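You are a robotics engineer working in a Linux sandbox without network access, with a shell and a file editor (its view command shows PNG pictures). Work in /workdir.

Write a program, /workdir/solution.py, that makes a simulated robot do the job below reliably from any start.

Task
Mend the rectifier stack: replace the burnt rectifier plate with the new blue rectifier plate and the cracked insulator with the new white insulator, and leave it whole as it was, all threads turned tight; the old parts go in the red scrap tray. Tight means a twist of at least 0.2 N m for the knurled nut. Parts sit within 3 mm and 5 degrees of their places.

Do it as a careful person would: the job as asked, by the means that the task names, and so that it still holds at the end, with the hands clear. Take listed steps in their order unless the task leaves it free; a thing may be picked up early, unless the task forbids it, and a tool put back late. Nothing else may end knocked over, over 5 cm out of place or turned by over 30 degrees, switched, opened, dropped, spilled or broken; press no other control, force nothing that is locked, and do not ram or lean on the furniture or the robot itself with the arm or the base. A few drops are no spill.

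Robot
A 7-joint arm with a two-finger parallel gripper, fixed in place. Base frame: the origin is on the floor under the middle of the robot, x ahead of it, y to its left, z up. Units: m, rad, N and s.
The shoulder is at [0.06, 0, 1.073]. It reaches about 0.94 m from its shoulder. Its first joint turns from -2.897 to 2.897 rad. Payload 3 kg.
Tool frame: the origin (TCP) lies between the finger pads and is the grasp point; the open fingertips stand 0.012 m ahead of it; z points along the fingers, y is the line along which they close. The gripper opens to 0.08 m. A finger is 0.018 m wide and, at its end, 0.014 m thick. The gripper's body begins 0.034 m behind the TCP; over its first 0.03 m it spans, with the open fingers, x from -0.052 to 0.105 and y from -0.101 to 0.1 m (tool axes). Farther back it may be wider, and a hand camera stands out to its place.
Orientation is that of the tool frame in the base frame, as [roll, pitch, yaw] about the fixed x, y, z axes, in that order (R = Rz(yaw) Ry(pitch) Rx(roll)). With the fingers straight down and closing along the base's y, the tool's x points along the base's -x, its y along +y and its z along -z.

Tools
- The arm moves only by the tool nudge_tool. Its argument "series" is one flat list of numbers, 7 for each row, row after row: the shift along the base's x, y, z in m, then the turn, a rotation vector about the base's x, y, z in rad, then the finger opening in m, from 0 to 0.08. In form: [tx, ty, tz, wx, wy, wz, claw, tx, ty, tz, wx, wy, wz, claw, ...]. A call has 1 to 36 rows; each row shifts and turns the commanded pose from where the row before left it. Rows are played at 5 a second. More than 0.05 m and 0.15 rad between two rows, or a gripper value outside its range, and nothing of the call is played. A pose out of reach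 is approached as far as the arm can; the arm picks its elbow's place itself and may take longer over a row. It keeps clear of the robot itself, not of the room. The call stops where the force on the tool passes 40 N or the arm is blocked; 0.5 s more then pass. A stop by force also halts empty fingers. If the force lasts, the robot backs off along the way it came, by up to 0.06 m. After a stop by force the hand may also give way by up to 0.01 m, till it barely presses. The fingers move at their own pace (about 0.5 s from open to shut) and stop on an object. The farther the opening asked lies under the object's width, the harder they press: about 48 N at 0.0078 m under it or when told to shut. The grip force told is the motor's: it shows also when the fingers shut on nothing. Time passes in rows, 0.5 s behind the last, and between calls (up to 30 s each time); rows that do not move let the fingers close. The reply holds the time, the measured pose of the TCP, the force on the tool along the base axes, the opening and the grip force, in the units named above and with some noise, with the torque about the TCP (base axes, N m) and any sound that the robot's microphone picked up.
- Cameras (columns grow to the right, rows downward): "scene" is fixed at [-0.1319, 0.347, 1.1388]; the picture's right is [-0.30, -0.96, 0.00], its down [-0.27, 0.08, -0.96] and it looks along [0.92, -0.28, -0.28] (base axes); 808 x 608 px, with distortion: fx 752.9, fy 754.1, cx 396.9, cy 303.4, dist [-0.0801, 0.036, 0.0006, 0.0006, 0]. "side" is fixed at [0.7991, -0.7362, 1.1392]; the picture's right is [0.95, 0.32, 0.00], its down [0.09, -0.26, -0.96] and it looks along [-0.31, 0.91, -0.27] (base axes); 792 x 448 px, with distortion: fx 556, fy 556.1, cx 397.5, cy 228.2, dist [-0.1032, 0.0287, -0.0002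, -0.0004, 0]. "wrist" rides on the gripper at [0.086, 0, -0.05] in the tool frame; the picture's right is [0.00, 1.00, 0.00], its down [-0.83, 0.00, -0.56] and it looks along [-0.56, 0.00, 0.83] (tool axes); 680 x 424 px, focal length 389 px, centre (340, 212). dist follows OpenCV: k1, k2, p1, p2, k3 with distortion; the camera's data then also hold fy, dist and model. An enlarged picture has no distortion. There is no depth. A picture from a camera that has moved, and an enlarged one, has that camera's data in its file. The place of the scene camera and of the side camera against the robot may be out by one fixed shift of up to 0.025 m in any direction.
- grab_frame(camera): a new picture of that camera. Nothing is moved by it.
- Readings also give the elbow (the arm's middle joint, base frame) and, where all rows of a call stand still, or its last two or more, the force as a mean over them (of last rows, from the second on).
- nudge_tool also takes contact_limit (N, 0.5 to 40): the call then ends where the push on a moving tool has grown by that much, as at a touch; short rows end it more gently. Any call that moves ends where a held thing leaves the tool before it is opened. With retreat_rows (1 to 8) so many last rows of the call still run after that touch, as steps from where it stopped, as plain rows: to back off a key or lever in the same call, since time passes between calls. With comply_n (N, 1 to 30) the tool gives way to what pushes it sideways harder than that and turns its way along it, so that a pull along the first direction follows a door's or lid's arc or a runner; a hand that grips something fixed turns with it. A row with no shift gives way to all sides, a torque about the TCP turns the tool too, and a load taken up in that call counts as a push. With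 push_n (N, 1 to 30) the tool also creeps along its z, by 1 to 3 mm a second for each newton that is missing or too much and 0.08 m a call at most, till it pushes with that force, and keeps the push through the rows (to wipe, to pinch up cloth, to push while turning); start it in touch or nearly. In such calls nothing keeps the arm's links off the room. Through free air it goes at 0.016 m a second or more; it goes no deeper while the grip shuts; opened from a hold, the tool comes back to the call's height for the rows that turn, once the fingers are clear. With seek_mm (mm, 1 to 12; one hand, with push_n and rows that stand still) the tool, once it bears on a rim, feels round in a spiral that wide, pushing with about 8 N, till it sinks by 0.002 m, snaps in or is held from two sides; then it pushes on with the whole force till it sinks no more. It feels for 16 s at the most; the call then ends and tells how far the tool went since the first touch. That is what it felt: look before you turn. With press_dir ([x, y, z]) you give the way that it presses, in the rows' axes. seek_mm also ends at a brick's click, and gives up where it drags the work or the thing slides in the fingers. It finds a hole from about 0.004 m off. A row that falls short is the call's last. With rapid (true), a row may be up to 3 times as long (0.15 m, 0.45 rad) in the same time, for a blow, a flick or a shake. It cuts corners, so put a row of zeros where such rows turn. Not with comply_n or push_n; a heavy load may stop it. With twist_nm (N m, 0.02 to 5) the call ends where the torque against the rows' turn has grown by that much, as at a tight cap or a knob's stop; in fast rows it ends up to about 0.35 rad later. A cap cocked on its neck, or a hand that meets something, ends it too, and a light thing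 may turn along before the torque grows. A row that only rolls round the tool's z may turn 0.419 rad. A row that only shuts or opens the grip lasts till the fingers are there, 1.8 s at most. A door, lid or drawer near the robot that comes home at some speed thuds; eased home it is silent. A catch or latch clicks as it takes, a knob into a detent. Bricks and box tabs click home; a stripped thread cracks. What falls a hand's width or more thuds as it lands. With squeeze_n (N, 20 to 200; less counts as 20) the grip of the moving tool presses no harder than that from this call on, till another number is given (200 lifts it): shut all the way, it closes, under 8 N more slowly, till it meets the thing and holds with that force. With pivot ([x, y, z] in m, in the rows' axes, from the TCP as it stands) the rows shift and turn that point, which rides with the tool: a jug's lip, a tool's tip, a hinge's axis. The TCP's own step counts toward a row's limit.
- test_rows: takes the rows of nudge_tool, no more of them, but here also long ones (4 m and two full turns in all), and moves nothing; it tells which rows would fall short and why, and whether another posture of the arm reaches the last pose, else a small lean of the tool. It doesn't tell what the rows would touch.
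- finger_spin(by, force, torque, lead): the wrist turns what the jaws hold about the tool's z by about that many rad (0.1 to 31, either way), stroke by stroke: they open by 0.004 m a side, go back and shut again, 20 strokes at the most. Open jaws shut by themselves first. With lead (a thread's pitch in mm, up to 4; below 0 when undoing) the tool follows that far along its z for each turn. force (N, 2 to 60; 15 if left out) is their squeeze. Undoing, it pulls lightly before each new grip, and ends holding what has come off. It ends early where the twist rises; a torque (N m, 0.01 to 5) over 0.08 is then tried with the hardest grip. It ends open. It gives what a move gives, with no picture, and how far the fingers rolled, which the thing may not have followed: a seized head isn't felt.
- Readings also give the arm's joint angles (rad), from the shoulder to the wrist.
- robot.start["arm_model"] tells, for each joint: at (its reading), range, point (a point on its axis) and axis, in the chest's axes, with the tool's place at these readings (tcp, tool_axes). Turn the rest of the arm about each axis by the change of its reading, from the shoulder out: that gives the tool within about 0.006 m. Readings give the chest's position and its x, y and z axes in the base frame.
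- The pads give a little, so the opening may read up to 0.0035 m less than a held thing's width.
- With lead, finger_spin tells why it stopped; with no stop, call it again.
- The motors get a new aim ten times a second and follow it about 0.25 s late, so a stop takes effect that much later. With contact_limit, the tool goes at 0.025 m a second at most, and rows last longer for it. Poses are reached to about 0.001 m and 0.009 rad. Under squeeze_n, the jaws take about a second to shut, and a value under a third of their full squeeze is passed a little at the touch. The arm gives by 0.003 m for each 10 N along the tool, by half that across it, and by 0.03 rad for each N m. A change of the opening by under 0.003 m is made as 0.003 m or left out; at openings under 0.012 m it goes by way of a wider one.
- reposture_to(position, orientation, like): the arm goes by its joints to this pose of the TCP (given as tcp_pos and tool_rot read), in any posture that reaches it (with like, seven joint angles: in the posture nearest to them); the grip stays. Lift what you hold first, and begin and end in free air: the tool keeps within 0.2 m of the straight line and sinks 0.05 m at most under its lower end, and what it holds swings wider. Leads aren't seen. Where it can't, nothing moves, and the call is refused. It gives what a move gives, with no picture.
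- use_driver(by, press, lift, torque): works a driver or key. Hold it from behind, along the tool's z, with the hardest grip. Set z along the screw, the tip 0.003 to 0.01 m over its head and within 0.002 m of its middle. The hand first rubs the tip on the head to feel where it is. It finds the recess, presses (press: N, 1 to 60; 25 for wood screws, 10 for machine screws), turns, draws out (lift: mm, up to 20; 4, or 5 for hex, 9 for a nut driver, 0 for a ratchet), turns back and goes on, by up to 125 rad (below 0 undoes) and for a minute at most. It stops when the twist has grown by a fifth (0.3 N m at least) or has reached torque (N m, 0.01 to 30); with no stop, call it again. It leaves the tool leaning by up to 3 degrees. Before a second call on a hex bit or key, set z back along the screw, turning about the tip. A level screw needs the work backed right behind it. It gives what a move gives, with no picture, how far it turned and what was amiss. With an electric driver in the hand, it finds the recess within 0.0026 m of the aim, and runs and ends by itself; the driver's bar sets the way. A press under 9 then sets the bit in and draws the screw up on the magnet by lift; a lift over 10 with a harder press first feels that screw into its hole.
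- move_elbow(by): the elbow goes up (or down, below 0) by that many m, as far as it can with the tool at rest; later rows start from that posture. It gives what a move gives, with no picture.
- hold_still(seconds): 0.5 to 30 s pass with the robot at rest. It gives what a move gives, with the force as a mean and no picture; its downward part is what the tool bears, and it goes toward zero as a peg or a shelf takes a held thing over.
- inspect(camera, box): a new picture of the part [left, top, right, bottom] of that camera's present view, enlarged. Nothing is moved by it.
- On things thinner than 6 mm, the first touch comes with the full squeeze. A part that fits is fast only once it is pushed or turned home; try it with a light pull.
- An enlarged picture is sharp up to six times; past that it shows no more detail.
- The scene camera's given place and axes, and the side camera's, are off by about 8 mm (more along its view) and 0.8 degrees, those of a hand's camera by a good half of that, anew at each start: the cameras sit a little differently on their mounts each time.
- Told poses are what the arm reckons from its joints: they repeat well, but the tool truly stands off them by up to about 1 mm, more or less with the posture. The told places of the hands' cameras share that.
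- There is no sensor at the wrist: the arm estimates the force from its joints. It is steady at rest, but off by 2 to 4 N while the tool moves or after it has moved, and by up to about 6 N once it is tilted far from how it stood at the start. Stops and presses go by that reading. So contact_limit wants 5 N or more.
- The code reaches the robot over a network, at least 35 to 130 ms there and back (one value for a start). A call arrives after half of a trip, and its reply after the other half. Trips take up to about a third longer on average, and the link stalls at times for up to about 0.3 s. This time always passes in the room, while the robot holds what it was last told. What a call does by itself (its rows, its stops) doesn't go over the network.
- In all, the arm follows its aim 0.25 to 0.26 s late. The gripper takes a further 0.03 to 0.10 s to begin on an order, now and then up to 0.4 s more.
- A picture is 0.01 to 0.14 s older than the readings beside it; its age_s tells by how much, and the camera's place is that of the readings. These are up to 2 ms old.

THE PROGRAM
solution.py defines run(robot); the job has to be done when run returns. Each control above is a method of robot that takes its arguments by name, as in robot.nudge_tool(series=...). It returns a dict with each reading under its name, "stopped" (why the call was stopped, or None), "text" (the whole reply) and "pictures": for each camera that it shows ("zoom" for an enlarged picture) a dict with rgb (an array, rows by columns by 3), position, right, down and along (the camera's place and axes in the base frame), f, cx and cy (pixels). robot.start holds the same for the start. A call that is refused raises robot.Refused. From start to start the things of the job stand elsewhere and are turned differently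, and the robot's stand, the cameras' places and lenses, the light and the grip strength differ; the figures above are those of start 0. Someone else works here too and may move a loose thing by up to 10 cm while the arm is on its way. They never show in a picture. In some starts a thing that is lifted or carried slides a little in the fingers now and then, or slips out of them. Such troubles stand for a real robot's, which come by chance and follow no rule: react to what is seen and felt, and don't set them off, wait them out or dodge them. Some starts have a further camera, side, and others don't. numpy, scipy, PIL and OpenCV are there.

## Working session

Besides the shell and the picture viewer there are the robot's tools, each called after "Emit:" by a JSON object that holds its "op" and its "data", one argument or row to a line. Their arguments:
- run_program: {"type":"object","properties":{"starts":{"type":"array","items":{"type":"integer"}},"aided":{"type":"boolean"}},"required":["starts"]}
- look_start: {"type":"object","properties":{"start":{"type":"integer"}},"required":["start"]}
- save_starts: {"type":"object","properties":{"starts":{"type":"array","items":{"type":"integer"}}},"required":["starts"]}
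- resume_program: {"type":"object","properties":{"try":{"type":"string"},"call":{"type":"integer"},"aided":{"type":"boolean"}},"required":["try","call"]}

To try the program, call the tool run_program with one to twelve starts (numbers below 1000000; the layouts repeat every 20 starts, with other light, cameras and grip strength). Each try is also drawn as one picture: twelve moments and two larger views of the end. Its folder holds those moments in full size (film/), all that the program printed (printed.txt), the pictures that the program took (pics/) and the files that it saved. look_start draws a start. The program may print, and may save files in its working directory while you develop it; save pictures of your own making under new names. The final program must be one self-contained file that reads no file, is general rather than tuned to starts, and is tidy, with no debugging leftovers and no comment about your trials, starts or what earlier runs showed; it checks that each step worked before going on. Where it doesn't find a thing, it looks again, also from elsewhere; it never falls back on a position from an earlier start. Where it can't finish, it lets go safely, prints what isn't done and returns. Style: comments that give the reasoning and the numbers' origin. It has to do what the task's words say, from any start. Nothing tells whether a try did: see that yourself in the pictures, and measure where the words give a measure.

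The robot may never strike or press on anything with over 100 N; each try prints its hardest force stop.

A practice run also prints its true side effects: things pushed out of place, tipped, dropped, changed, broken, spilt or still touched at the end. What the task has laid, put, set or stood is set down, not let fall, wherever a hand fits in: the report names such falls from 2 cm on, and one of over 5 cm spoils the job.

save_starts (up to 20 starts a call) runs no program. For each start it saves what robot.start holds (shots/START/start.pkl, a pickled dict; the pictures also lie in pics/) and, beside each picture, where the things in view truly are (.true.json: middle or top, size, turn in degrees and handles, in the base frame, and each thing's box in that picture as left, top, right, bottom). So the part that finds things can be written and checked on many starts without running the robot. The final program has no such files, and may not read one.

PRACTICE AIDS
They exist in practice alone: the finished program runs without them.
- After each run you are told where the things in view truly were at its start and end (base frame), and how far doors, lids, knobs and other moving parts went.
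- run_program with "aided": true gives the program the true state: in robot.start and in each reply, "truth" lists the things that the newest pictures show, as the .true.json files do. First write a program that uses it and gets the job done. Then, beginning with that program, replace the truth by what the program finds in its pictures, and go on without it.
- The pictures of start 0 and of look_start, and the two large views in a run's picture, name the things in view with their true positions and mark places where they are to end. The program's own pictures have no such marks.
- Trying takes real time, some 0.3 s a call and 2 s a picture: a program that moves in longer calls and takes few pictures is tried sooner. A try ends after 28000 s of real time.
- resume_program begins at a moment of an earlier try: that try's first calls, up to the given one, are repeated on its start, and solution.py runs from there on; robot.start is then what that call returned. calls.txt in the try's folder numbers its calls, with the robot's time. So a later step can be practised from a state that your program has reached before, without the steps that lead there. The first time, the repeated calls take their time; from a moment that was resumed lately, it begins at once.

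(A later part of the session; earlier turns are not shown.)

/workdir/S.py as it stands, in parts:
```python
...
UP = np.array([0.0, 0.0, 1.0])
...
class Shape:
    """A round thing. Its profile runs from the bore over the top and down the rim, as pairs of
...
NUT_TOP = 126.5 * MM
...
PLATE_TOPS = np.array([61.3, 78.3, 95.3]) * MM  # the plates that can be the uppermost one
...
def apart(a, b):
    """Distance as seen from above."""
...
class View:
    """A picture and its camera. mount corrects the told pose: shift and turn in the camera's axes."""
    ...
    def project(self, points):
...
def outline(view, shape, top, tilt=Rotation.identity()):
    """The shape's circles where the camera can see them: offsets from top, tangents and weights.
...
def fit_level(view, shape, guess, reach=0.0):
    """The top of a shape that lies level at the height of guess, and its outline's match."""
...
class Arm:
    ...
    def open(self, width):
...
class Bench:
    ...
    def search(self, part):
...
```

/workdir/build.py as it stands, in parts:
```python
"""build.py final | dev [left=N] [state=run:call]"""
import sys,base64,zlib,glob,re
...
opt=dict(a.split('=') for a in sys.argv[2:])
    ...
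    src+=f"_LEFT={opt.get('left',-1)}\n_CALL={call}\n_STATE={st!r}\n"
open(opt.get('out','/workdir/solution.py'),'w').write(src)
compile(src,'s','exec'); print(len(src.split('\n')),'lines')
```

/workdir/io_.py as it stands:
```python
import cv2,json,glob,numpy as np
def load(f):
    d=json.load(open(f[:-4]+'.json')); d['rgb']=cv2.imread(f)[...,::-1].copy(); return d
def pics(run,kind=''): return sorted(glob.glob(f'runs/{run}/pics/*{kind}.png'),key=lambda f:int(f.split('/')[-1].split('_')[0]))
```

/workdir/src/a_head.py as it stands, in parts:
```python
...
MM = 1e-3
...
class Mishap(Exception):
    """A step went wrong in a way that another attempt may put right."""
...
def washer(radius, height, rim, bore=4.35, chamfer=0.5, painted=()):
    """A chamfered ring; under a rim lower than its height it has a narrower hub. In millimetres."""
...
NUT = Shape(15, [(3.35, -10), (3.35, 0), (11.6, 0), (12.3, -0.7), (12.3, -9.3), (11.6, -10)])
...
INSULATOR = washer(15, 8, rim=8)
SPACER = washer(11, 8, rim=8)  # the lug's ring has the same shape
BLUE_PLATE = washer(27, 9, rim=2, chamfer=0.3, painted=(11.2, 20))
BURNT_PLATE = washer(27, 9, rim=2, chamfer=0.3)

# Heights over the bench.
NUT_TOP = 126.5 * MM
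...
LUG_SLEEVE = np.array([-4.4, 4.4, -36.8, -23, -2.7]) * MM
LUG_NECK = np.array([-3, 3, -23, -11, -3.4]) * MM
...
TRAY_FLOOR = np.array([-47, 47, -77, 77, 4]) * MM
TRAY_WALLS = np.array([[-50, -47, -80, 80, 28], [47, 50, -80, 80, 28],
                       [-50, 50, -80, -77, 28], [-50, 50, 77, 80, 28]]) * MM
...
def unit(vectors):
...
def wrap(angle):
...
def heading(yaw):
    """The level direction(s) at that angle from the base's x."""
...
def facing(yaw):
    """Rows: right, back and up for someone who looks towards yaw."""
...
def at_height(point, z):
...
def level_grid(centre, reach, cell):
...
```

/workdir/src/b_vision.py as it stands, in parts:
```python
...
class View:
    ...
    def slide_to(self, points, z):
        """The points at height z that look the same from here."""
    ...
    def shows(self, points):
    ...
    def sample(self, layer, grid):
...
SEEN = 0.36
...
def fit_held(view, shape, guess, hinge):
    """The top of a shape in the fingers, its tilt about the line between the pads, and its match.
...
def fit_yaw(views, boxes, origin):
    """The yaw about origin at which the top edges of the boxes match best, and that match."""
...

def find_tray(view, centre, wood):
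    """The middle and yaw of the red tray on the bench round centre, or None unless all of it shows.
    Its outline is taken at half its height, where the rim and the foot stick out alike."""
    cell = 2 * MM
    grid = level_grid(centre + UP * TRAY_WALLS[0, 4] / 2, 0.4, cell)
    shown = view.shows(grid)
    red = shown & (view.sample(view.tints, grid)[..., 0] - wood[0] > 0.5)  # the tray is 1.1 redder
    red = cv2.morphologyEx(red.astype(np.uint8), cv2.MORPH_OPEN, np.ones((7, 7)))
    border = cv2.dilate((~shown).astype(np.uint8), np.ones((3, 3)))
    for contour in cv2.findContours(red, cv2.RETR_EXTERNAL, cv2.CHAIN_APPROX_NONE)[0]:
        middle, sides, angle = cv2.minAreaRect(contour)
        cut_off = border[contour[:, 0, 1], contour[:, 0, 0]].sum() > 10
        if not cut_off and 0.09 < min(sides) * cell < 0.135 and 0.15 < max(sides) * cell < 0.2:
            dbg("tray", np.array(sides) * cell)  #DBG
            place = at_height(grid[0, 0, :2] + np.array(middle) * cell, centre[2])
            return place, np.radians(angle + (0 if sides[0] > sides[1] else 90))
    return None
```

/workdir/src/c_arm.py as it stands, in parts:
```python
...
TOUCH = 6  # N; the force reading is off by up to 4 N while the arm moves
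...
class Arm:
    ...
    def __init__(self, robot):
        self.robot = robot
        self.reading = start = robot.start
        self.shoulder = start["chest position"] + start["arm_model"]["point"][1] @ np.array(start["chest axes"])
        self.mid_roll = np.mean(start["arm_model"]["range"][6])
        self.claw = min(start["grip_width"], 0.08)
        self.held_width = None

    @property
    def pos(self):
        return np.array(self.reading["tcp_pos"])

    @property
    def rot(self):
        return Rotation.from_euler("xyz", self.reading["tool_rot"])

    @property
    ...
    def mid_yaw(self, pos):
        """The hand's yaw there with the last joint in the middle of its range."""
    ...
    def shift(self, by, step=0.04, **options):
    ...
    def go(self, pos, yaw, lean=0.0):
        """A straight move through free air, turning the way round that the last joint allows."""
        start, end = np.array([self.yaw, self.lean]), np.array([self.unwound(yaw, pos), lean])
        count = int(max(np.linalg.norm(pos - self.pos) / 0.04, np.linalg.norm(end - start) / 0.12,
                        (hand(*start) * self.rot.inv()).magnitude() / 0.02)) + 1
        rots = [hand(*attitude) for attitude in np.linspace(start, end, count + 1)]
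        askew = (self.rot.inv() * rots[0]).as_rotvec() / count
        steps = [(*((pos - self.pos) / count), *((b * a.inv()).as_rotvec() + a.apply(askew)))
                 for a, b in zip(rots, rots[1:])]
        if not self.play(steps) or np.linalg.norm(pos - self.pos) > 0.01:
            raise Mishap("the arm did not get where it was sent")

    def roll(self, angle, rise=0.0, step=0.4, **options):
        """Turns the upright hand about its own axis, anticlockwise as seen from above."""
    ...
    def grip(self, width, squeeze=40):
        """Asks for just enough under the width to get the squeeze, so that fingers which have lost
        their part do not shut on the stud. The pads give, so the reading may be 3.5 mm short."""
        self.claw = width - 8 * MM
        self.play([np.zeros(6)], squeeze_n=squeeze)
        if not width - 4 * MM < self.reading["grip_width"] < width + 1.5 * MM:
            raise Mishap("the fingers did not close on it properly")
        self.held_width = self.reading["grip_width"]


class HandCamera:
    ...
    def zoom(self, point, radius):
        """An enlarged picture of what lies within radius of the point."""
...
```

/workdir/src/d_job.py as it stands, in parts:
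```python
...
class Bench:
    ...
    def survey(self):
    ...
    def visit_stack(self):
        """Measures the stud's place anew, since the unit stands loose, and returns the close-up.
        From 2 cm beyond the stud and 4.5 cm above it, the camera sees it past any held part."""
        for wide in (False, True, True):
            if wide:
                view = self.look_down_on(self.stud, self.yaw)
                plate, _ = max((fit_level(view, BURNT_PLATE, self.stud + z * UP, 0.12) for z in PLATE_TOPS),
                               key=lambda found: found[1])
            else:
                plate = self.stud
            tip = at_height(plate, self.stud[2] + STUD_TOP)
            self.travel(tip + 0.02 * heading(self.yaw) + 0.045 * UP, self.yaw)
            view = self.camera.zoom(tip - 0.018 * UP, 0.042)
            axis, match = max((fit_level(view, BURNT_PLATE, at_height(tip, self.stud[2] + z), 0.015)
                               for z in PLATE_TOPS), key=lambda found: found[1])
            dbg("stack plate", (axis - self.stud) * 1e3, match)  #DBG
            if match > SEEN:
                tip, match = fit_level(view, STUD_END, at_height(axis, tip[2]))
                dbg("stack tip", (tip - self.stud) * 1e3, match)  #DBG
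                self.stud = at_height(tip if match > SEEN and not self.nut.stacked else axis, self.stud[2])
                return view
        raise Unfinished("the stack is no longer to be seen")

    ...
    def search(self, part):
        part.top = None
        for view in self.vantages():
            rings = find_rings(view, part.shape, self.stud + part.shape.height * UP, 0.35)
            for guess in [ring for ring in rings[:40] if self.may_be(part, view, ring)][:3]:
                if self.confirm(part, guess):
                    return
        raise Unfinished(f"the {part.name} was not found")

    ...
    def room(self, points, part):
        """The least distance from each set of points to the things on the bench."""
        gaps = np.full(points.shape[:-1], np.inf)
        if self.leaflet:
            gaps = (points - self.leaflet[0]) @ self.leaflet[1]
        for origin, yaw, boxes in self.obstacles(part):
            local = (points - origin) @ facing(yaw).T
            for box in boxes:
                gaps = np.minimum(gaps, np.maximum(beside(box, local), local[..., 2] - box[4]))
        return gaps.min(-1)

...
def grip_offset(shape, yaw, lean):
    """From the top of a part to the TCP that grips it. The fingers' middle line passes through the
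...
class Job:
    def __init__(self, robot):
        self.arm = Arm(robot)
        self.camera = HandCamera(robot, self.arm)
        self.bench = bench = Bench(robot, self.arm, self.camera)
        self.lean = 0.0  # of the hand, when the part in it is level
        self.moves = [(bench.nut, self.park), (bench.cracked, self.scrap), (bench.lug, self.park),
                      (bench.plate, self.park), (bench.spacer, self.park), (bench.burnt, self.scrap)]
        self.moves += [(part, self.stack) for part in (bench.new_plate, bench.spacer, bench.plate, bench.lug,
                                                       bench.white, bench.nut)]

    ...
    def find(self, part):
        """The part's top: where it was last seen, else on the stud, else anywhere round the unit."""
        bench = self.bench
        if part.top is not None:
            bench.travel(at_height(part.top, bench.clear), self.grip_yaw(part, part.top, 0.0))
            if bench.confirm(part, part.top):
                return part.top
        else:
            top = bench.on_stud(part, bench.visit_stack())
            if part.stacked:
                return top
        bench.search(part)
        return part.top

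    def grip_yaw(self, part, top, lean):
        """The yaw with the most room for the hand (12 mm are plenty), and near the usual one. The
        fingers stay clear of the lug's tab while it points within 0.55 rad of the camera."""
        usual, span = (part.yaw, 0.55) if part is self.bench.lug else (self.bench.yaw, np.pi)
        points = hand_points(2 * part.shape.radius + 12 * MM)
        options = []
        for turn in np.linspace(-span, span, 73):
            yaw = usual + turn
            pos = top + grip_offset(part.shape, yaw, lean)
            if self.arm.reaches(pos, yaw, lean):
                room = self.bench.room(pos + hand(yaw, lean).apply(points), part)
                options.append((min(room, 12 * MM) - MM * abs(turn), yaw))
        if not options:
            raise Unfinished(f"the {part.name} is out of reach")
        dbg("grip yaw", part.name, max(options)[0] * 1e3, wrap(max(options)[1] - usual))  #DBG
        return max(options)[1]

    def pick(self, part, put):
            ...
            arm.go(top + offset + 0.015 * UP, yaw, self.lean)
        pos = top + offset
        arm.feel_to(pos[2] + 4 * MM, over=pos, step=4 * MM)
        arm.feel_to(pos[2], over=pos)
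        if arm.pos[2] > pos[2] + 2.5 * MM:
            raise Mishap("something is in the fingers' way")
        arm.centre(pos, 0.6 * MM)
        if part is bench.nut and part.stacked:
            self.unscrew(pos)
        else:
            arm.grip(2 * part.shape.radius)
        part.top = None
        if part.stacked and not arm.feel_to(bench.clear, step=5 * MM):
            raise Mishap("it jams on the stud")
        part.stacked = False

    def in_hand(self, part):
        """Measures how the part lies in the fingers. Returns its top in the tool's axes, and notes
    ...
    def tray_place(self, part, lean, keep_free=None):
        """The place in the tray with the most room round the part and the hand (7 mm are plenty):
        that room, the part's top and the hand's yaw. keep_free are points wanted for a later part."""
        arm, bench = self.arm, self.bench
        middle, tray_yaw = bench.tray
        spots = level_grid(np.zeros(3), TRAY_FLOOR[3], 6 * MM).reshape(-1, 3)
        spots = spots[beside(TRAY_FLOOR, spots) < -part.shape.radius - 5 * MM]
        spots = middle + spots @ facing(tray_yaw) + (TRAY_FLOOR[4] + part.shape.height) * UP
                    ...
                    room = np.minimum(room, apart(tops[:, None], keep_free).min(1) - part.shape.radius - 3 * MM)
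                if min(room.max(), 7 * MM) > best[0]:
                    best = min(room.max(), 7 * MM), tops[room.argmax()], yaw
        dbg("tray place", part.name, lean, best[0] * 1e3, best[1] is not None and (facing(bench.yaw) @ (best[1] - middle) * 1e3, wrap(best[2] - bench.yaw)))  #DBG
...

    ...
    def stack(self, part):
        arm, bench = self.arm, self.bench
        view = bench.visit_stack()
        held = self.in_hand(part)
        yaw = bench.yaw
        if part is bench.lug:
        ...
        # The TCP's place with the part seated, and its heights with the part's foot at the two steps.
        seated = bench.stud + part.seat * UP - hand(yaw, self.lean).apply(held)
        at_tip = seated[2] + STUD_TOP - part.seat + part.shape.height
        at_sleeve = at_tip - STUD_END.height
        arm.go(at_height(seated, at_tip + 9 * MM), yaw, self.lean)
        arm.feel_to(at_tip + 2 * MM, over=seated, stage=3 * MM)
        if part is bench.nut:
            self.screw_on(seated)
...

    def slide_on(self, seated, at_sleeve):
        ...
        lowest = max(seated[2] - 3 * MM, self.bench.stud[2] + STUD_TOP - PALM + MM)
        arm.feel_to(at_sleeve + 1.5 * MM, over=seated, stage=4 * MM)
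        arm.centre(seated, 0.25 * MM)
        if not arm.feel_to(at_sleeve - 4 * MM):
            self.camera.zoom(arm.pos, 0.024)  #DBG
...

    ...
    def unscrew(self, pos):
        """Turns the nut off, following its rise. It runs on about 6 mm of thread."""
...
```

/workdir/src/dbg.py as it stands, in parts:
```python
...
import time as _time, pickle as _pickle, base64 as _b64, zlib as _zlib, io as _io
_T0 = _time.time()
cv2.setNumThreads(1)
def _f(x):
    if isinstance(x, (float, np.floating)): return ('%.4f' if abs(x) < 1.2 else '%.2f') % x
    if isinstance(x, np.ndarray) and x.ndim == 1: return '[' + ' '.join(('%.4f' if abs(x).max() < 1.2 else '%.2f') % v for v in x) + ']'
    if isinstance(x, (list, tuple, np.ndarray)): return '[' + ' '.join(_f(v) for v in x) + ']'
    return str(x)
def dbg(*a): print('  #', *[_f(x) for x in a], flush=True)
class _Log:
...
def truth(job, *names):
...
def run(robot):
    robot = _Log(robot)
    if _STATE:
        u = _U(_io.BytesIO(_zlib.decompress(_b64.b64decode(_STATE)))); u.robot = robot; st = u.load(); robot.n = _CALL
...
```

View /workdir/v/a.png

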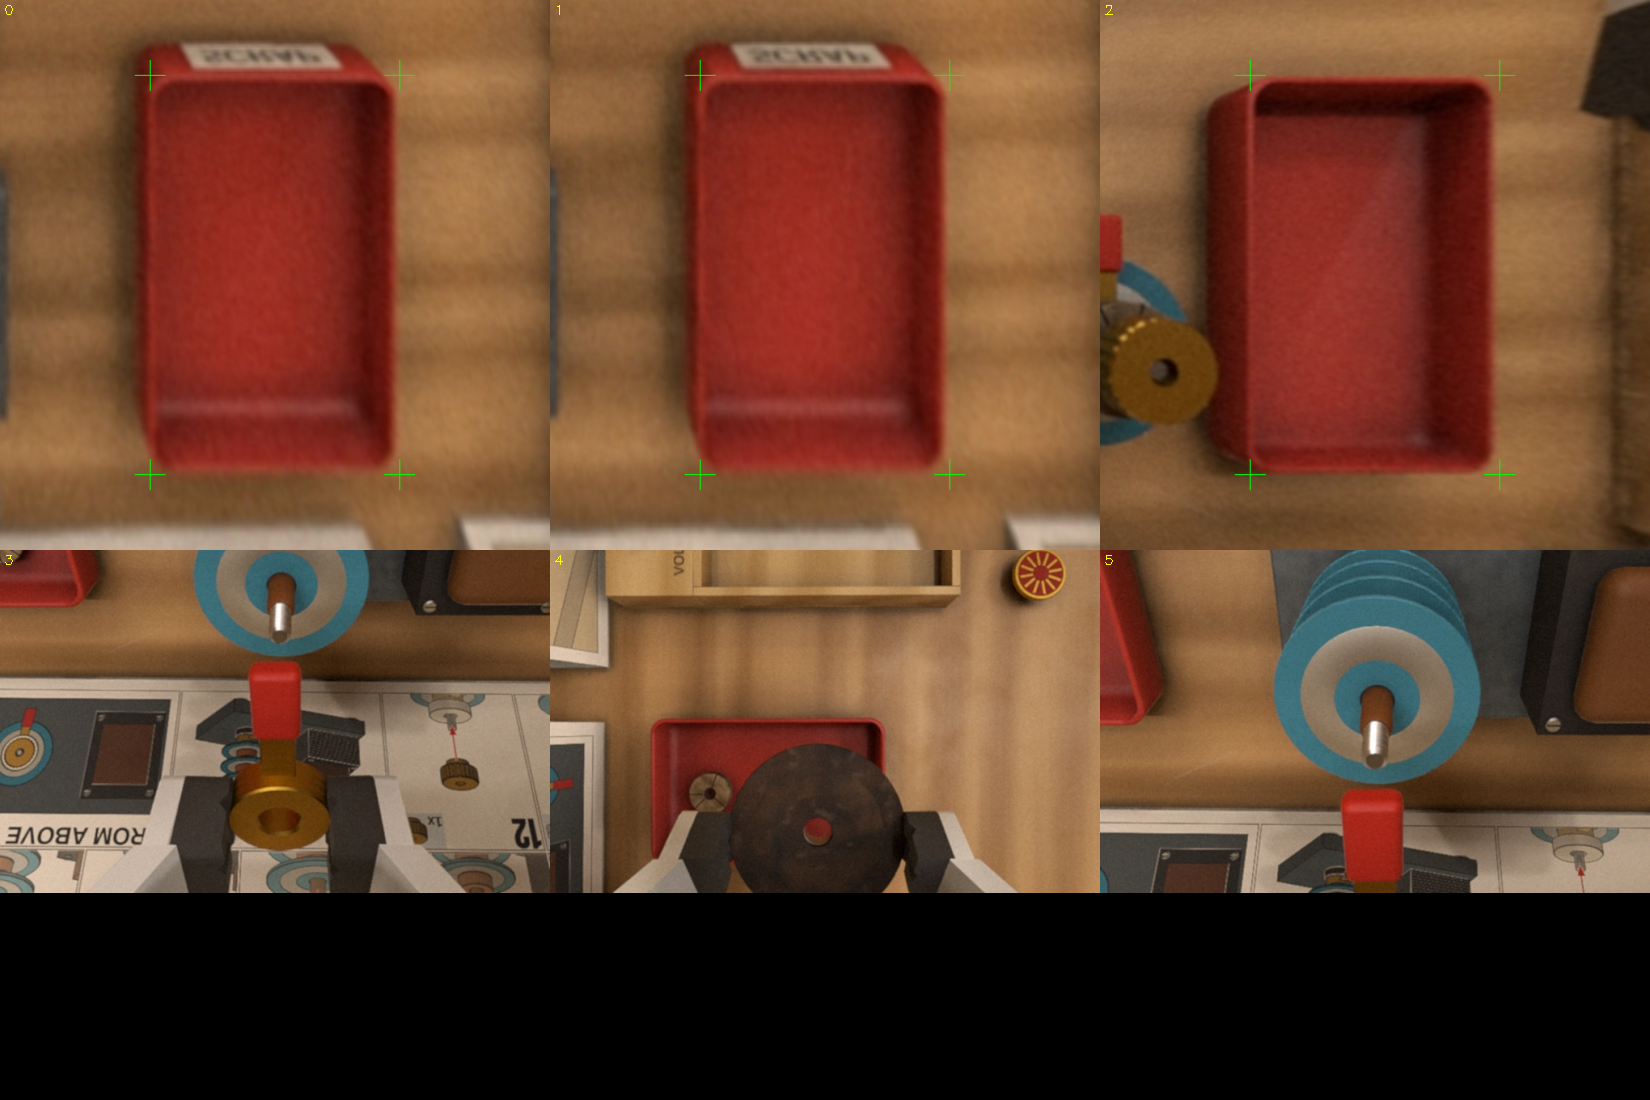

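```bash
cd /workdir; cat > rp.py <<'E'
from S import *
from io_ import *
from mont import mont
import re,os
np.set_printoptions(precision=2,suppress=True,linewidth=160)
def logtext(run):
    f=f'runs/{run}/log.txt'; return open(f if os.path.exists(f) else f'runs/{run}/printed.txt').read()
def nums(s): return np.array(re.findall(r'-?\d+\.?\d*',s),float)
class Shot:
    @property
    def view(s): return View(load(s.file),s.mount)
def shots(run):
    t=logtext(run); m=re.findall(r'mount \[([^\]]*)\]',t); m=nums(m[-1])*1e-3 if m else np.zeros(6)
    n=re.findall(r'# nut \[([^\]]*)\]',t); stud=nums(n[-1])-NUT_TOP*UP if n else None
    w=re.findall(r'# wood \[([^\]]*)\]',t)
    F=iter([f for f in pics(run) if '/000_' not in f]); out=[]; pos=rot=None; cur=None; step=''
    for l in t.split('\n'):
        if l[:3]=='===': step=l
        if l[:1]=='>':
            cur=None
            if l.endswith(('inspect','grab_frame')):
                cur=Shot(); cur.file=next(F,None); cur.mount=m; cur.pos=pos; cur.rot=rot; cur.notes=''; cur.call=int(l[1:].split()[0]); cur.stud=stud; cur.step=step; cur.wood=nums(w[0]) if w else None; cur.run=run
                if cur.file: out.append(cur)
            else:
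                g=re.search(r'-> \(([^)]*)\) r\(([^)]*)\)',l); pos=nums(g[1])*1e-3; rot=Rotation.from_euler('xyz',nums(g[2])+[np.pi,0,0])
        elif cur: cur.notes+=l+'\n'
    return out
def draw(v,shape,top,tilt=Rotation.identity(),im=None):
    im=v.rgb[...,::-1].copy() if im is None else im
    for u in v.project(top+outline(v,shape,top,tilt)[0]): cv2.circle(im,tuple(np.round(u).astype(int)),1,(0,255,0),-1)
    return im
E
cat > t10.py <<'E'
from rp import *
RIM=Shape(9,[(20,0),(26.7,0),(27,-.3),(27,-1.7),(26.7,-2)])
for r in (0,1,5,6,7,11):
  for s in shots(f'008_start{r}'):
    if 'stack plate' in s.notes and apart(s.pos,s.stud)<.04:
        v=s.view; F=[fit_level(v,RIM,s.stud+z*UP,.015) for z in PLATE_TOPS]
        print(r,s.call,' '.join('%s %.2f'%(np.round((p-s.stud)[:2]*1e3,1),m) for p,m in F))
E
python t10.py | awk 'NR%2==0'
```

```text
0 31 [15.3 13.9] 0.36 [-0.   0.4] 0.32 [-0.4  0. ] 0.60
1 27 [-0.3 -0. ] 0.26 [-3.  10.8] 0.35 [ 0.3 -0.3] 0.61
1 99 [ 0.5 16.8] 0.39 [5.1 5.1] 0.40 [ 0.7 -2. ] 0.77
1 135 [ 1.2 -5.3] 0.33 [ 0.8 -2.1] 0.68 [-2.1 -7.4] 0.36
1 164 [ 1.1 -2.3] 0.36 [ 1.1 -2.2] 0.66 [ -2.7 -10.5] 0.38
5 31 [-3.1  0.8] 0.28 [11.2  3.5] 0.36 [-0.1  0.1] 0.61
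5 117 [11.8 -7. ] 0.31 [12.8 -1. ] 0.41 [-0.5 -0.1] 0.79
5 150 [-0.4  0.9] 0.28 [-0.5 -0. ] 0.75 [-5.1  2. ] 0.35
5 202 [-0.5  0.7] 0.70 [-8.4 -2. ] 0.30 [-14.   -4.7] 0.21
5 230 [11.8  0.8] 0.41 [-0.4 -0.2] 0.75 [-9.8 -2.7] 0.37
5 260 [12.3 -0.5] 0.41 [-0.2  0.6] 0.76 [-8.6 -2.7] 0.36
5 291 [ 3.8 -1.1] 0.32 [13.2 -0.6] 0.48 [-0.3  0. ] 0.83
5 348 [12.3  6.1] 0.29 [12.6 -1.3] 0.45 [-0.7  0.2] 0.75
5 405 [13.  -7.8] 0.31 [11.3 -4.2] 0.43 [-0.5 -0.3] 0.75
5 441 [-2.8  1.2] 0.26 [11.3 -4. ] 0.52 [-0.4  0.1] 0.72
5 517 [-3.2 -0.7] 0.29 [ 9.9 -5.8] 0.35 [-0.4 -1.3] 0.56
7 27 [13.2 13.8] 0.37 [10.   4.5] 0.38 [0.1 0.3] 0.64
11 31 [14.1 12.8] 0.35 [ 5.3 10. ] 0.37 [ 0.1 -0.2] 0.62
11 107 [11.2 12.6] 0.36 [10.9  6.1] 0.40 [ 0.5 -0.4] 0.80
11 141 [-2.1 -1.4] 0.32 [ 0.4 -0.1] 0.72 [-8.  -5.5] 0.32
11 189 [ 0.9 -0.4] 0.68 [-2.3 -7.3] 0.37 [-5.4 -4. ] 0.26
11 220 [10.4  2.5] 0.38 [ 0.6 -0.6] 0.79 [-4.  -8.8] 0.32
11 271 [10.1  3.1] 0.37 [ 0.  -0.4] 0.78 [-4.3 -8.4] 0.29
11 306 [13.5 12.7] 0.39 [11.1  3.4] 0.46 [ 1.  -0.5] 0.78
11 342 [11.6 11.6] 0.38 [11.3  3.8] 0.41 [ 0.8 -0.8] 0.76
11 377 [14.4 15.6] 0.40 [10.8  4. ] 0.53 [ 0.5 -0.7] 0.75
11 424 [11.4 11.4] 0.34 [9.9 3.3] 0.36 [ 1.1 -0. ] 0.53
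11 432 [ 0.8 -0.3] 0.35 [ 7.2 11.6] 0.35 [ 0.9 -0.2] 0.55
```

```bash
cd /workdir; cat > t11.py <<'E'
from rp import *
import sys
SH={'blue':BLUE_PLATE,'spacer':SPACER,'lug':SPACER,'insul':INSULATOR,'nut':NUT}
for run in sys.argv[1:]:
  L=logtext(run).split('\n')
  for s in shots(run):
    m=re.search(r'# in hand ([a-z ]*) \[',s.notes)
    if m:
        sh=[v for k,v in SH.items() if k in m[1]][0]
        i=[k for k,l in enumerate(L) if l.startswith('>%d '%s.call)][0]
        gi=max(k for k in range(i) if 'squee' in L[k]); ci=max(k for k in range(gi) if '# confirm' in L[k])
        if gi-ci>12: continue
        g=re.search(r'-> \(([^)]*)\) r\(([^)]*)\)',L[gi]); pos=nums(g[1])*1e-3; rot=Rotation.from_euler('xyz',nums(g[2])+[np.pi,0,0])
        top=nums(re.search(r'\[([^\]]*)\]',L[ci])[1]); prior=rot.inv().apply(top-pos)
        v=s.view; guess=s.pos+s.rot.apply(prior)
        p,t,mm=fit_held(v,sh,guess,s.rot.apply([0,1,0]))
        q,m2=fit_level(v,sh,guess,.004); ray=unit(q-v.place); q2=q+ray*((guess-q)@ray)
        T=lambda p:s.rot.inv().apply(p-s.pos)*1e3
        print(run[4:],m[1][:10],'prior',prior*1e3,'4dof',T(p),'%.2f'%mm,'level',T(q)[:2],'%.2f'%m2,'near',T(q2)[[0,2]])
E
python t11.py 008_start5 008_start11
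```

```text
start5 new blue p prior [-0.18 -0.19  4.7 ] 4dof [-0.34  1.15  5.1 ] 0.73 level [0.17 1.16] 0.71 near [-0.09  4.87]
start5 copper spa prior [0.28 0.21 4.8 ] 4dof [-0.18  0.78  5.08] 0.64 level [0.22 0.79] 0.64 near [0.25 4.78]
start5 upper blue prior [ 0.29 -0.19  4.7 ] 4dof [-0.12  0.35  4.84] 0.75 level [0.08 0.37] 0.75 near [0.22 4.61]
start5 red termin prior [-0.32  0.2   5.7 ] 4dof [-2.49  0.1   7.1 ] 0.60 level [-0.55  0.16] 0.57 near [-0.39  5.59]
start5 white insu prior [-0.2  -0.02  5.3 ] 4dof [-1.17  0.69  6.08] 0.65 level [-0.24  0.89] 0.58 near [-0.23  5.29]
start5 knurled nu prior [-0.   0.1  0.5] 4dof [0.17 0.66 0.66] 0.65 level [0.39 0.66] 0.65 near [0.1  0.68]
start11 new blue p prior [-0.27 -0.13  4.2 ] 4dof [-0.36 -0.24  4.44] 0.78 level [-0.05 -0.24] 0.76 near [-0.2  4.3]
start11 copper spa prior [-0.41  0.16  5.9 ] 4dof [-0.75 -0.16  6.31] 0.62 level [-0.2  -0.13] 0.61 near [-0.34  6.  ]
start11 upper blue prior [-0.41  0.14  4.1 ] 4dof [0.2  0.48 3.91] 0.77 level [-0.02  0.48] 0.77 near [-0.29  4.28]
start11 red termin prior [ 0.41 -0.09  5.8 ] 4dof [-0.22 -0.07  6.14] 0.59 level [ 0.25 -0.04] 0.58 near [0.35 5.72]
start11 white insu prior [-0.08 -0.07  5.8 ] 4dof [ 0.02 -0.    5.83] 0.65 level [ 0.06 -0.  ] 0.65 near [-0.03  5.87]
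start11 knurled nu prior [-0.43  0.42  0.3 ] 4dof [0.43 0.2  0.42] 0.66 level [0.6  0.21] 0.66 near [-0.12  0.77]
```

```bash
cd /workdir; cat > ed.py <<'E'
def sub(f,*pairs):
    p='/workdir/src/'+f; s=open(p).read()
    for a,b in zip(pairs[::2],pairs[1::2]):
        if '…' in a:
            a0,a1=a.split('…'); assert s.count(a0)==1,(s.count(a0),a0); i=s.index(a0); j=s.index(a1,i+len(a0)); s=s[:i]+b+s[j:]
        else:
            assert s.count(a)==1,(s.count(a),a); s=s.replace(a,b)
    open(p,'w').write(s)
E
python - <<'E'
from ed import sub
sub('a_head.py','''BURNT_PLATE = washer(27, 9, rim=2, chamfer=0.3)
''','''BURNT_PLATE = washer(27, 9, rim=2, chamfer=0.3)
PLATE_RIM = Shape(9, BURNT_PLATE.profile[2:] / MM)  # what shows of a plate with parts on top of it
''')
sub('b_vision.py','def find_tray(view, centre, wood):…    return None\n','''def find_tray(view, centre, wood):
    """The middle and yaw of the red tray on the bench round centre, or None unless all of it shows."""
    cell, height = 1.5 * MM, TRAY_WALLS[0, 4]
    grid = level_grid(centre + UP * height / 2, 0.4, cell)
    shown = view.shows(grid)
    red = shown & (view.sample(view.tints, grid)[..., 0] - wood[0] > 0.5)  # the tray is 1.1 redder
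    red = cv2.morphologyEx(red.astype(np.uint8), cv2.MORPH_OPEN, np.ones((3, 3)))
    border = cv2.dilate((~shown).astype(np.uint8), np.ones((3, 3)))
    for contour in cv2.findContours(red, cv2.RETR_EXTERNAL, cv2.CHAIN_APPROX_NONE)[0]:
        middle, sides, angle = cv2.minAreaRect(contour)
        cut_off = border[contour[:, 0, 1], contour[:, 0, 0]].sum() > 10
        if not cut_off and 0.09 < min(sides) * cell < 0.135 and 0.15 < max(sides) * cell < 0.2:
            dbg("tray", np.array(sides) * cell)  #DBG
            middle = grid[0, 0] + np.append(middle, 0) * cell
            yaw = np.radians(angle + (0 if sides[0] > sides[1] else 90))
            # Seen at a slant, the far rim sticks out more than the near foot; take that off.
            corners = np.array(list(itertools.product(TRAY_FLOOR[:2], TRAY_FLOOR[2:4], (-height / 2, height / 2))))
            seen = (view.slide_to(middle + corners @ facing(yaw), middle[2]) - middle) @ facing(yaw).T
            return at_height(middle - (seen.min(0) + seen.max(0)) / 2 @ facing(yaw), centre[2]), yaw
''')
sub('c_arm.py','''        self.held_width = None

    @property
    def pos''','''        self.held_width = None
        self.unloaded = np.array(start["force"])  # the force reading when last in free air

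    @property
    def push(self):
        """The force that the surroundings put on the tool."""
        return self.reading["force"] - self.unloaded

    @property
    def pos''',
'''            raise Mishap("the arm did not get where it was sent")
''','''            raise Mishap("the arm did not get where it was sent")
        self.unloaded = np.array(self.reading["force"])
''',
'    def centre(self, over, tolerance):…    def open(','''    def steer(self, over):
        """A sideways step back above that point, since friction leaves the arm up to a millimetre
        off its aim. Where the stud pushes sideways, the step is the arm's give under that push."""
        if apart(self.push, 0) > 3.5:
            return at_height(0.15 * MM * self.push, 0)
        return at_height(0.7 * (over - self.pos), 0)

    def centre(self, over, tolerance):
        for _ in range(3):
            if apart(over, self.pos) > tolerance:
                self.shift(self.steer(over))

    def feel_to(self, z, over=None, step=1.5 * MM, stage=1.0):
        """Goes up or down to height z; tells whether it got there without meeting anything.

        With over, it steers back above that point after each stage of the way. The force reading is
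        noisy in motion, so a touch is two stops at one height, or a push that lasts at rest."""
        way = np.sign(z - self.pos[2])
        stopped_at = np.inf
        for _ in range(25):
            left = way * (z - self.pos[2])
            if left < 0.8 * MM:
                return True
            aside = np.zeros(3) if over is None else self.steer(over)
            ran = self.shift(aside + way * min(left, stage) * UP, step, contact_limit=TOUCH)
            if -way * self.push[2] > 4.5:
                self.shift(0.3 * MM * self.push[2] * UP)  # takes the arm's give back
                break
            if not ran:
                if abs(self.pos[2] - stopped_at) < 0.6 * MM:
                    break
                stopped_at, step = self.pos[2], min(step, 1.5 * MM)
        return False

''',
'''        """Asks for just enough under the width to get the squeeze, so that fingers which have lost
        their part do not shut on the stud. The pads give, so the reading may be 3.5 mm short."""
        self.claw = width - 8 * MM
''','''        """Asks for an opening just over the stud's 8 mm, so that fingers which have lost their part
        do not shut on the stud. The pads give, so the reading may be 3.5 mm under the width."""
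        self.claw = 9 * MM
''')
sub('d_job.py','fit_level(view, BURNT_PLATE, self.stud + z * UP, 0.12)','fit_level(view, PLATE_RIM, self.stud + z * UP, 0.12)',
'fit_level(view, BURNT_PLATE, at_height(tip, self.stud[2] + z), 0.015)','fit_level(view, PLATE_RIM, at_height(tip, self.stud[2] + z), 0.03)',
'''            if match > SEEN:
                tip, match''','''            # Stray arcs match a bare rim by up to 0.4, the whole rim by over 0.5.
            if match > 0.45 and apart(axis, tip) < 8 * MM:
                tip, match''',
'tip if match > SEEN and not self.nut.stacked else axis','tip if match > SEEN and apart(tip, axis) < MM and not self.nut.stacked else axis',
'''        """The least distance from each set of points to the things on the bench."""''','''        """The least distance from each set of points to the things on the bench. Heights are known
        about four times as well as places, so a gap above a thing counts fourfold."""''',
'local[..., 2] - box[4]))','4 * (local[..., 2] - box[4])))',
'''        part.top = None
        if part.stacked and not''','''        self.held = arm.rot.inv().apply(top - gripped)
        part.top = None
        if part.stacked and not''',
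'''            self.unscrew(pos)
        else:
            arm.grip(2 * part.shape.radius)
''','''            self.unscrew(pos)
            gripped = pos
        else:
            arm.grip(2 * part.shape.radius)
            gripped = arm.pos
''',
'''        self.lean = 0.0  # of the hand, when the part in it is level
''','''        self.lean = 0.0  # of the hand, when the part in it is level
        self.held = None  # the top of that part in the tool's axes
''',
'    def in_hand(self, part):…    # ---- Laying','''    def check_hold(self, part):
        """Measures how the part lies in the fingers. Its height is known best from the grip; only
        where the picture disagrees with that has it slid, and height and tilt are fitted too."""
        arm = self.arm
        guess = arm.pos + arm.rot.apply(self.held)
        view = self.camera.zoom(guess, 0.024)
        top, match = fit_level(view, part.shape, guess, 3 * MM)
        free_top, tilt, free_match = fit_held(view, part.shape, guess, arm.rot.apply([0, 1, 0]))
        dbg("in hand", part.name, facing(arm.yaw) @ (top - guess) * 1e3, match, facing(arm.yaw) @ (free_top - guess) * 1e3, "tilt", np.degrees(tilt), free_match)  #DBG
        if abs((top - guess) @ heading(arm.yaw)) > 1.2 * MM or match < max(SEEN, free_match - 0.12):
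            if free_match < SEEN or np.linalg.norm(free_top - guess) > 4 * MM or abs(tilt) > 0.1:
                raise Mishap("it has shifted in the fingers")
            top, self.lean = free_top, arm.lean - tilt
        self.held = arm.rot.inv().apply(top - arm.pos)
        if part is self.bench.lug:
            part.yaw, match = fit_yaw([view], (LUG_SLEEVE, LUG_NECK), top)
            dbg("lug yaw in hand", np.degrees(wrap(part.yaw - arm.yaw)), match)  #DBG

''',
'''        view = bench.visit_stack()
        held = self.in_hand(part)
''','''        bench.visit_stack()
        self.check_hold(part)
''','.apply(held)','.apply(self.held)',
'''        arm.go(at_height(seated, at_tip + 9 * MM), yaw, self.lean)
        arm.feel_to(at_tip + 2 * MM, over=seated, stage=3 * MM)
''','''        arm.go(at_height(seated, at_tip + 8 * MM), yaw, self.lean)
        arm.feel_to(at_tip + 2 * MM, over=seated, stage=4 * MM)
''',
'''        arm.feel_to(at_sleeve + 1.5 * MM, over=seated, stage=4 * MM)
        arm.centre(seated, 0.25 * MM)
''','''        arm.feel_to(at_sleeve + 1.5 * MM, over=seated, stage=4.4 * MM)
        arm.centre(seated, 0.45 * MM)
''','''        arm.centre(seated, 0.25 * MM)
        arm.feel_to(seated[2], step=MM)''','''        arm.centre(seated, 0.45 * MM)
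        arm.feel_to(seated[2], step=MM)''',
'(7 mm are plenty)','(12 mm are plenty)','''                if min(room.max(), 7 * MM) > best[0]:
                    best = min(room.max(), 7 * MM),''','''                if min(room.max(), 12 * MM) > best[0]:
                    best = min(room.max(), 12 * MM),''')
sub('dbg.py',"_T0 = _time.time()","""_T0 = _time.time()
_LOG = None
_print = print
def print(*a, flush=False):
    if _LOG: _print(*a, file=_LOG, flush=True)
    if not (_LOG and flush): _print(*a)""","    robot = _Log(robot)\n","    global _LOG\n    _LOG = open('log.txt', 'w')\n    robot = _Log(robot)\n")
s=open('build.py').read().replace("open(opt.get('out'","if 'exp' in opt: src+=open(opt['exp']).read()\nopen(opt.get('out'"); open('build.py','w').write(s)
E
cat > x1.py <<'E'
def _mend(s):
    a,b=s.arm,s.bench; b.survey()
    pos=b.stud+NUT_TOP*UP+grip_offset(NUT,0,0); y=a.mid_yaw(pos)
    a.claw=.035; a.go(pos+.03*UP,y); a.feel_to(pos[2],over=pos,step=.004); a.centre(pos,.0005)
    for w in (1,1,1,-1,-1,-1,-1,1): a.roll(.08*w)
    a.grip(.0246,40)
    for i in range(9): a.roll(.05 if i<4 else .3); truth(s,'nut')
    for i in range(16):
        a.roll(-.3 if i<2 else -.08); truth(s,'nut')
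    a.roll(.03); a.open(.035); a.grip(.0246,200)
    for i in range(4): a.roll(-.06); truth(s,'nut','red t')
    a.open(.035); a.grip(.0246,40); a.roll(1.5); a.open(.035); a.roll(-.8); truth(s,'nut')
    r=a.robot.finger_spin(by=3.0,force=20,torque=0.35,lead=1.0); print(r['text']); truth(s,'nut','red t')
Job.mend=_mend
E
python build.py dev exp=x1.py
```

```text
1320 lines
```

Emit:
{"op": "run_program", "data": {
  "starts": [1,11],
  "aided": true
}}

```text
start 1: the program ran to its end; ended at 92 s after 108 calls; force stops 0; side effects: none; picture: runs/009_start1/film.png
truly, at the start (base frame, m): black terminal lug middle [0.465, 0.626, 0.772], turned -90.0 degrees; blue rectifier plate middle [0.465, 0.64, 0.78], turned 0.0 degrees; copper spacer middle [0.465, 0.64, 0.789], turned 0.0 degrees; blue rectifier plate middle [0.465, 0.64, 0.797], turned 0.0 degrees; copper spacer middle [0.465, 0.64, 0.806], turned 0.0 degrees; blue rectifier plate middle [0.362, 0.446, 0.744], turned -49.0 degrees; copper spacer middle [0.465, 0.64, 0.823], turned 0.0 degrees; blue rectifier plate middle [0.465, 0.64, 0.831], turned 0.0 degrees; red terminal lug middle [0.465, 0.626, 0.84], turned -90.0 degrees; white insulator middle [0.331, 0.542, 0.744], turned -106.0 degrees; knurled nut middle [0.465, 0.64, 0.859], turned 0.0 degrees; burnt rectifier plate middle [0.465, 0.64, 0.814], turned 0.0 degrees; cracked insulator middle [0.465, 0.64, 0.848], turned 0.0 degrees; scrap top [0.61, 0.62, 0.744], turned 0.0 degrees
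truly, at the end (base frame, m): black terminal lug middle [0.465, 0.626, 0.772], turned -90.0 degrees; blue rectifier plate middle [0.465, 0.639, 0.78], turned 0.0 degrees; copper spacer middle [0.465, 0.639, 0.789], turned 0.0 degrees; blue rectifier plate middle [0.465, 0.639, 0.797], turned 0.0 degrees; copper spacer middle [0.465, 0.639, 0.806], turned 0.0 degrees; blue rectifier plate middle [0.362, 0.446, 0.744], turned -49.0 degrees; copper spacer middle [0.465, 0.639, 0.823], turned -1.0 degrees; blue rectifier plate middle [0.465, 0.639, 0.831], turned -1.0 degrees; red terminal lug middle [0.465, 0.626, 0.84], turned -91.0 degrees; white insulator middle [0.331, 0.542, 0.744], turned -106.0 degrees; knurled nut middle [0.465, 0.639, 0.859], turned -7.0 degrees; burnt rectifier plate middle [0.465, 0.639, 0.814], turned -1.0 degrees; cracked insulator middle [0.465, 0.639, 0.848], turned -2.0 degrees; scrap top [0.61, 0.62, 0.744], turned 0.0 degrees; grey power unit middle [0.425, 0.639, 0.802], turned 0.0 degrees; leaflet middle [0.438, 0.817, 0.873], turned 1.0 degrees
t: 92.2
tcp_pos: [0.4649, 0.6395, 0.8665]
tool_rot: [3.141, 0.004, 2.407]
force: [0.1, 1.0, -0.1]
mean force: [0.65, 1.15, 0.2]
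torque: [-0.16, 0.05, -0.09]
grip_width: 0.0386
finger_force: 0.0
joint angles: [1.131, 0.909, -0.183, 1.222, 0.166, 1.026, 1.665]
elbow: [0.201, 0.2639, 1.2029]
chest position: [-0.0001, -0.0, 1.073]
chest axes: [[1.0, 0.0, 0.0], [0.0, 1.0, 0.0], [0.0, 0.0, 1.0]]
fingers rolled: 3.002
strokes: 2
The stack is mended.

start 11: the program ran to its end; ended at 80 s after 106 calls; force stops 0; side effects: none; picture: runs/009_start11/film.png
truly, at the start (base frame, m): black terminal lug middle [0.595, 0.15, 0.772], turned -135.0 degrees; blue rectifier plate middle [0.605, 0.159, 0.78], turned -45.0 degrees; copper spacer middle [0.605, 0.159, 0.789], turned -45.0 degrees; blue rectifier plate middle [0.605, 0.159, 0.797], turned -45.0 degrees; copper spacer middle [0.605, 0.159, 0.806], turned -45.0 degrees; blue rectifier plate middle [0.508, 0.004, 0.744], turned 158.0 degrees; copper spacer middle [0.605, 0.159, 0.823], turned -45.0 degrees; blue rectifier plate middle [0.605, 0.159, 0.831], turned -45.0 degrees; red terminal lug middle [0.595, 0.15, 0.84], turned -135.0 degrees; white insulator middle [0.42, 0.233, 0.744], turned 95.0 degrees; knurled nut middle [0.605, 0.159, 0.859], turned -45.0 degrees; burnt rectifier plate middle [0.605, 0.159, 0.814], turned -45.0 degrees; cracked insulator middle [0.605, 0.159, 0.848], turned -45.0 degrees; scrap top [0.693, 0.043, 0.744], turned -45.0 degrees; grey power unit middle [0.576, 0.188, 0.802], turned -45.0 degrees; leaflet middle [0.735, 0.309, 0.873], turned -43.0 degrees
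truly, at the end (base frame, m): black terminal lug middle [0.595, 0.15, 0.772], turned -135.0 degrees; blue rectifier plate middle [0.605, 0.159, 0.78], turned -45.0 degrees; copper spacer middle [0.605, 0.159, 0.789], turned -45.0 degrees; blue rectifier plate middle [0.605, 0.159, 0.797], turned -45.0 degrees; copper spacer middle [0.605, 0.159, 0.806], turned -45.0 degrees; blue rectifier plate middle [0.508, 0.004, 0.744], turned 158.0 degrees; copper spacer middle [0.605, 0.159, 0.823], turned -46.0 degrees; blue rectifier plate middle [0.605, 0.159, 0.831], turned -46.0 degrees; red terminal lug middle [0.595, 0.15, 0.84], turned -136.0 degrees; white insulator middle [0.42, 0.233, 0.744], turned 95.0 degrees; knurled nut middle [0.605, 0.159, 0.859], turned -43.0 degrees; burnt rectifier plate middle [0.605, 0.159, 0.814], turned -45.0 degrees; cracked insulator middle [0.605, 0.159, 0.848], turned -47.0 degrees; scrap top [0.693, 0.043, 0.744], turned -45.0 degrees; grey power unit middle [0.576, 0.188, 0.802], turned -45.0 degrees; red scrap tray middle [0.693, 0.043, 0.754], turned -45.0 degrees
t: 80.0
tcp_pos: [0.6039, 0.16, 0.8674]
tool_rot: [-3.14, -0.002, 1.686]
force: [0.1, -0.6, 0.7]
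mean force: [0.21, 0.04, 0.75]
torque: [0.12, -0.03, 0.08]
grip_width: 0.0378
finger_force: 0.0
joint angles: [0.75, 0.407, -0.463, 2.15, 0.3, 0.648, 1.534]
elbow: [0.226, 0.1052, 1.3341]
chest position: [0.0002, -0.0001, 1.0728]
chest axes: [[1.0, 0.0, 0.0], [0.0, 1.0, 0.0], [0.0, 0.0, 1.0]]
fingers rolled: 3.002
strokes: 2
The stack is mended.
```

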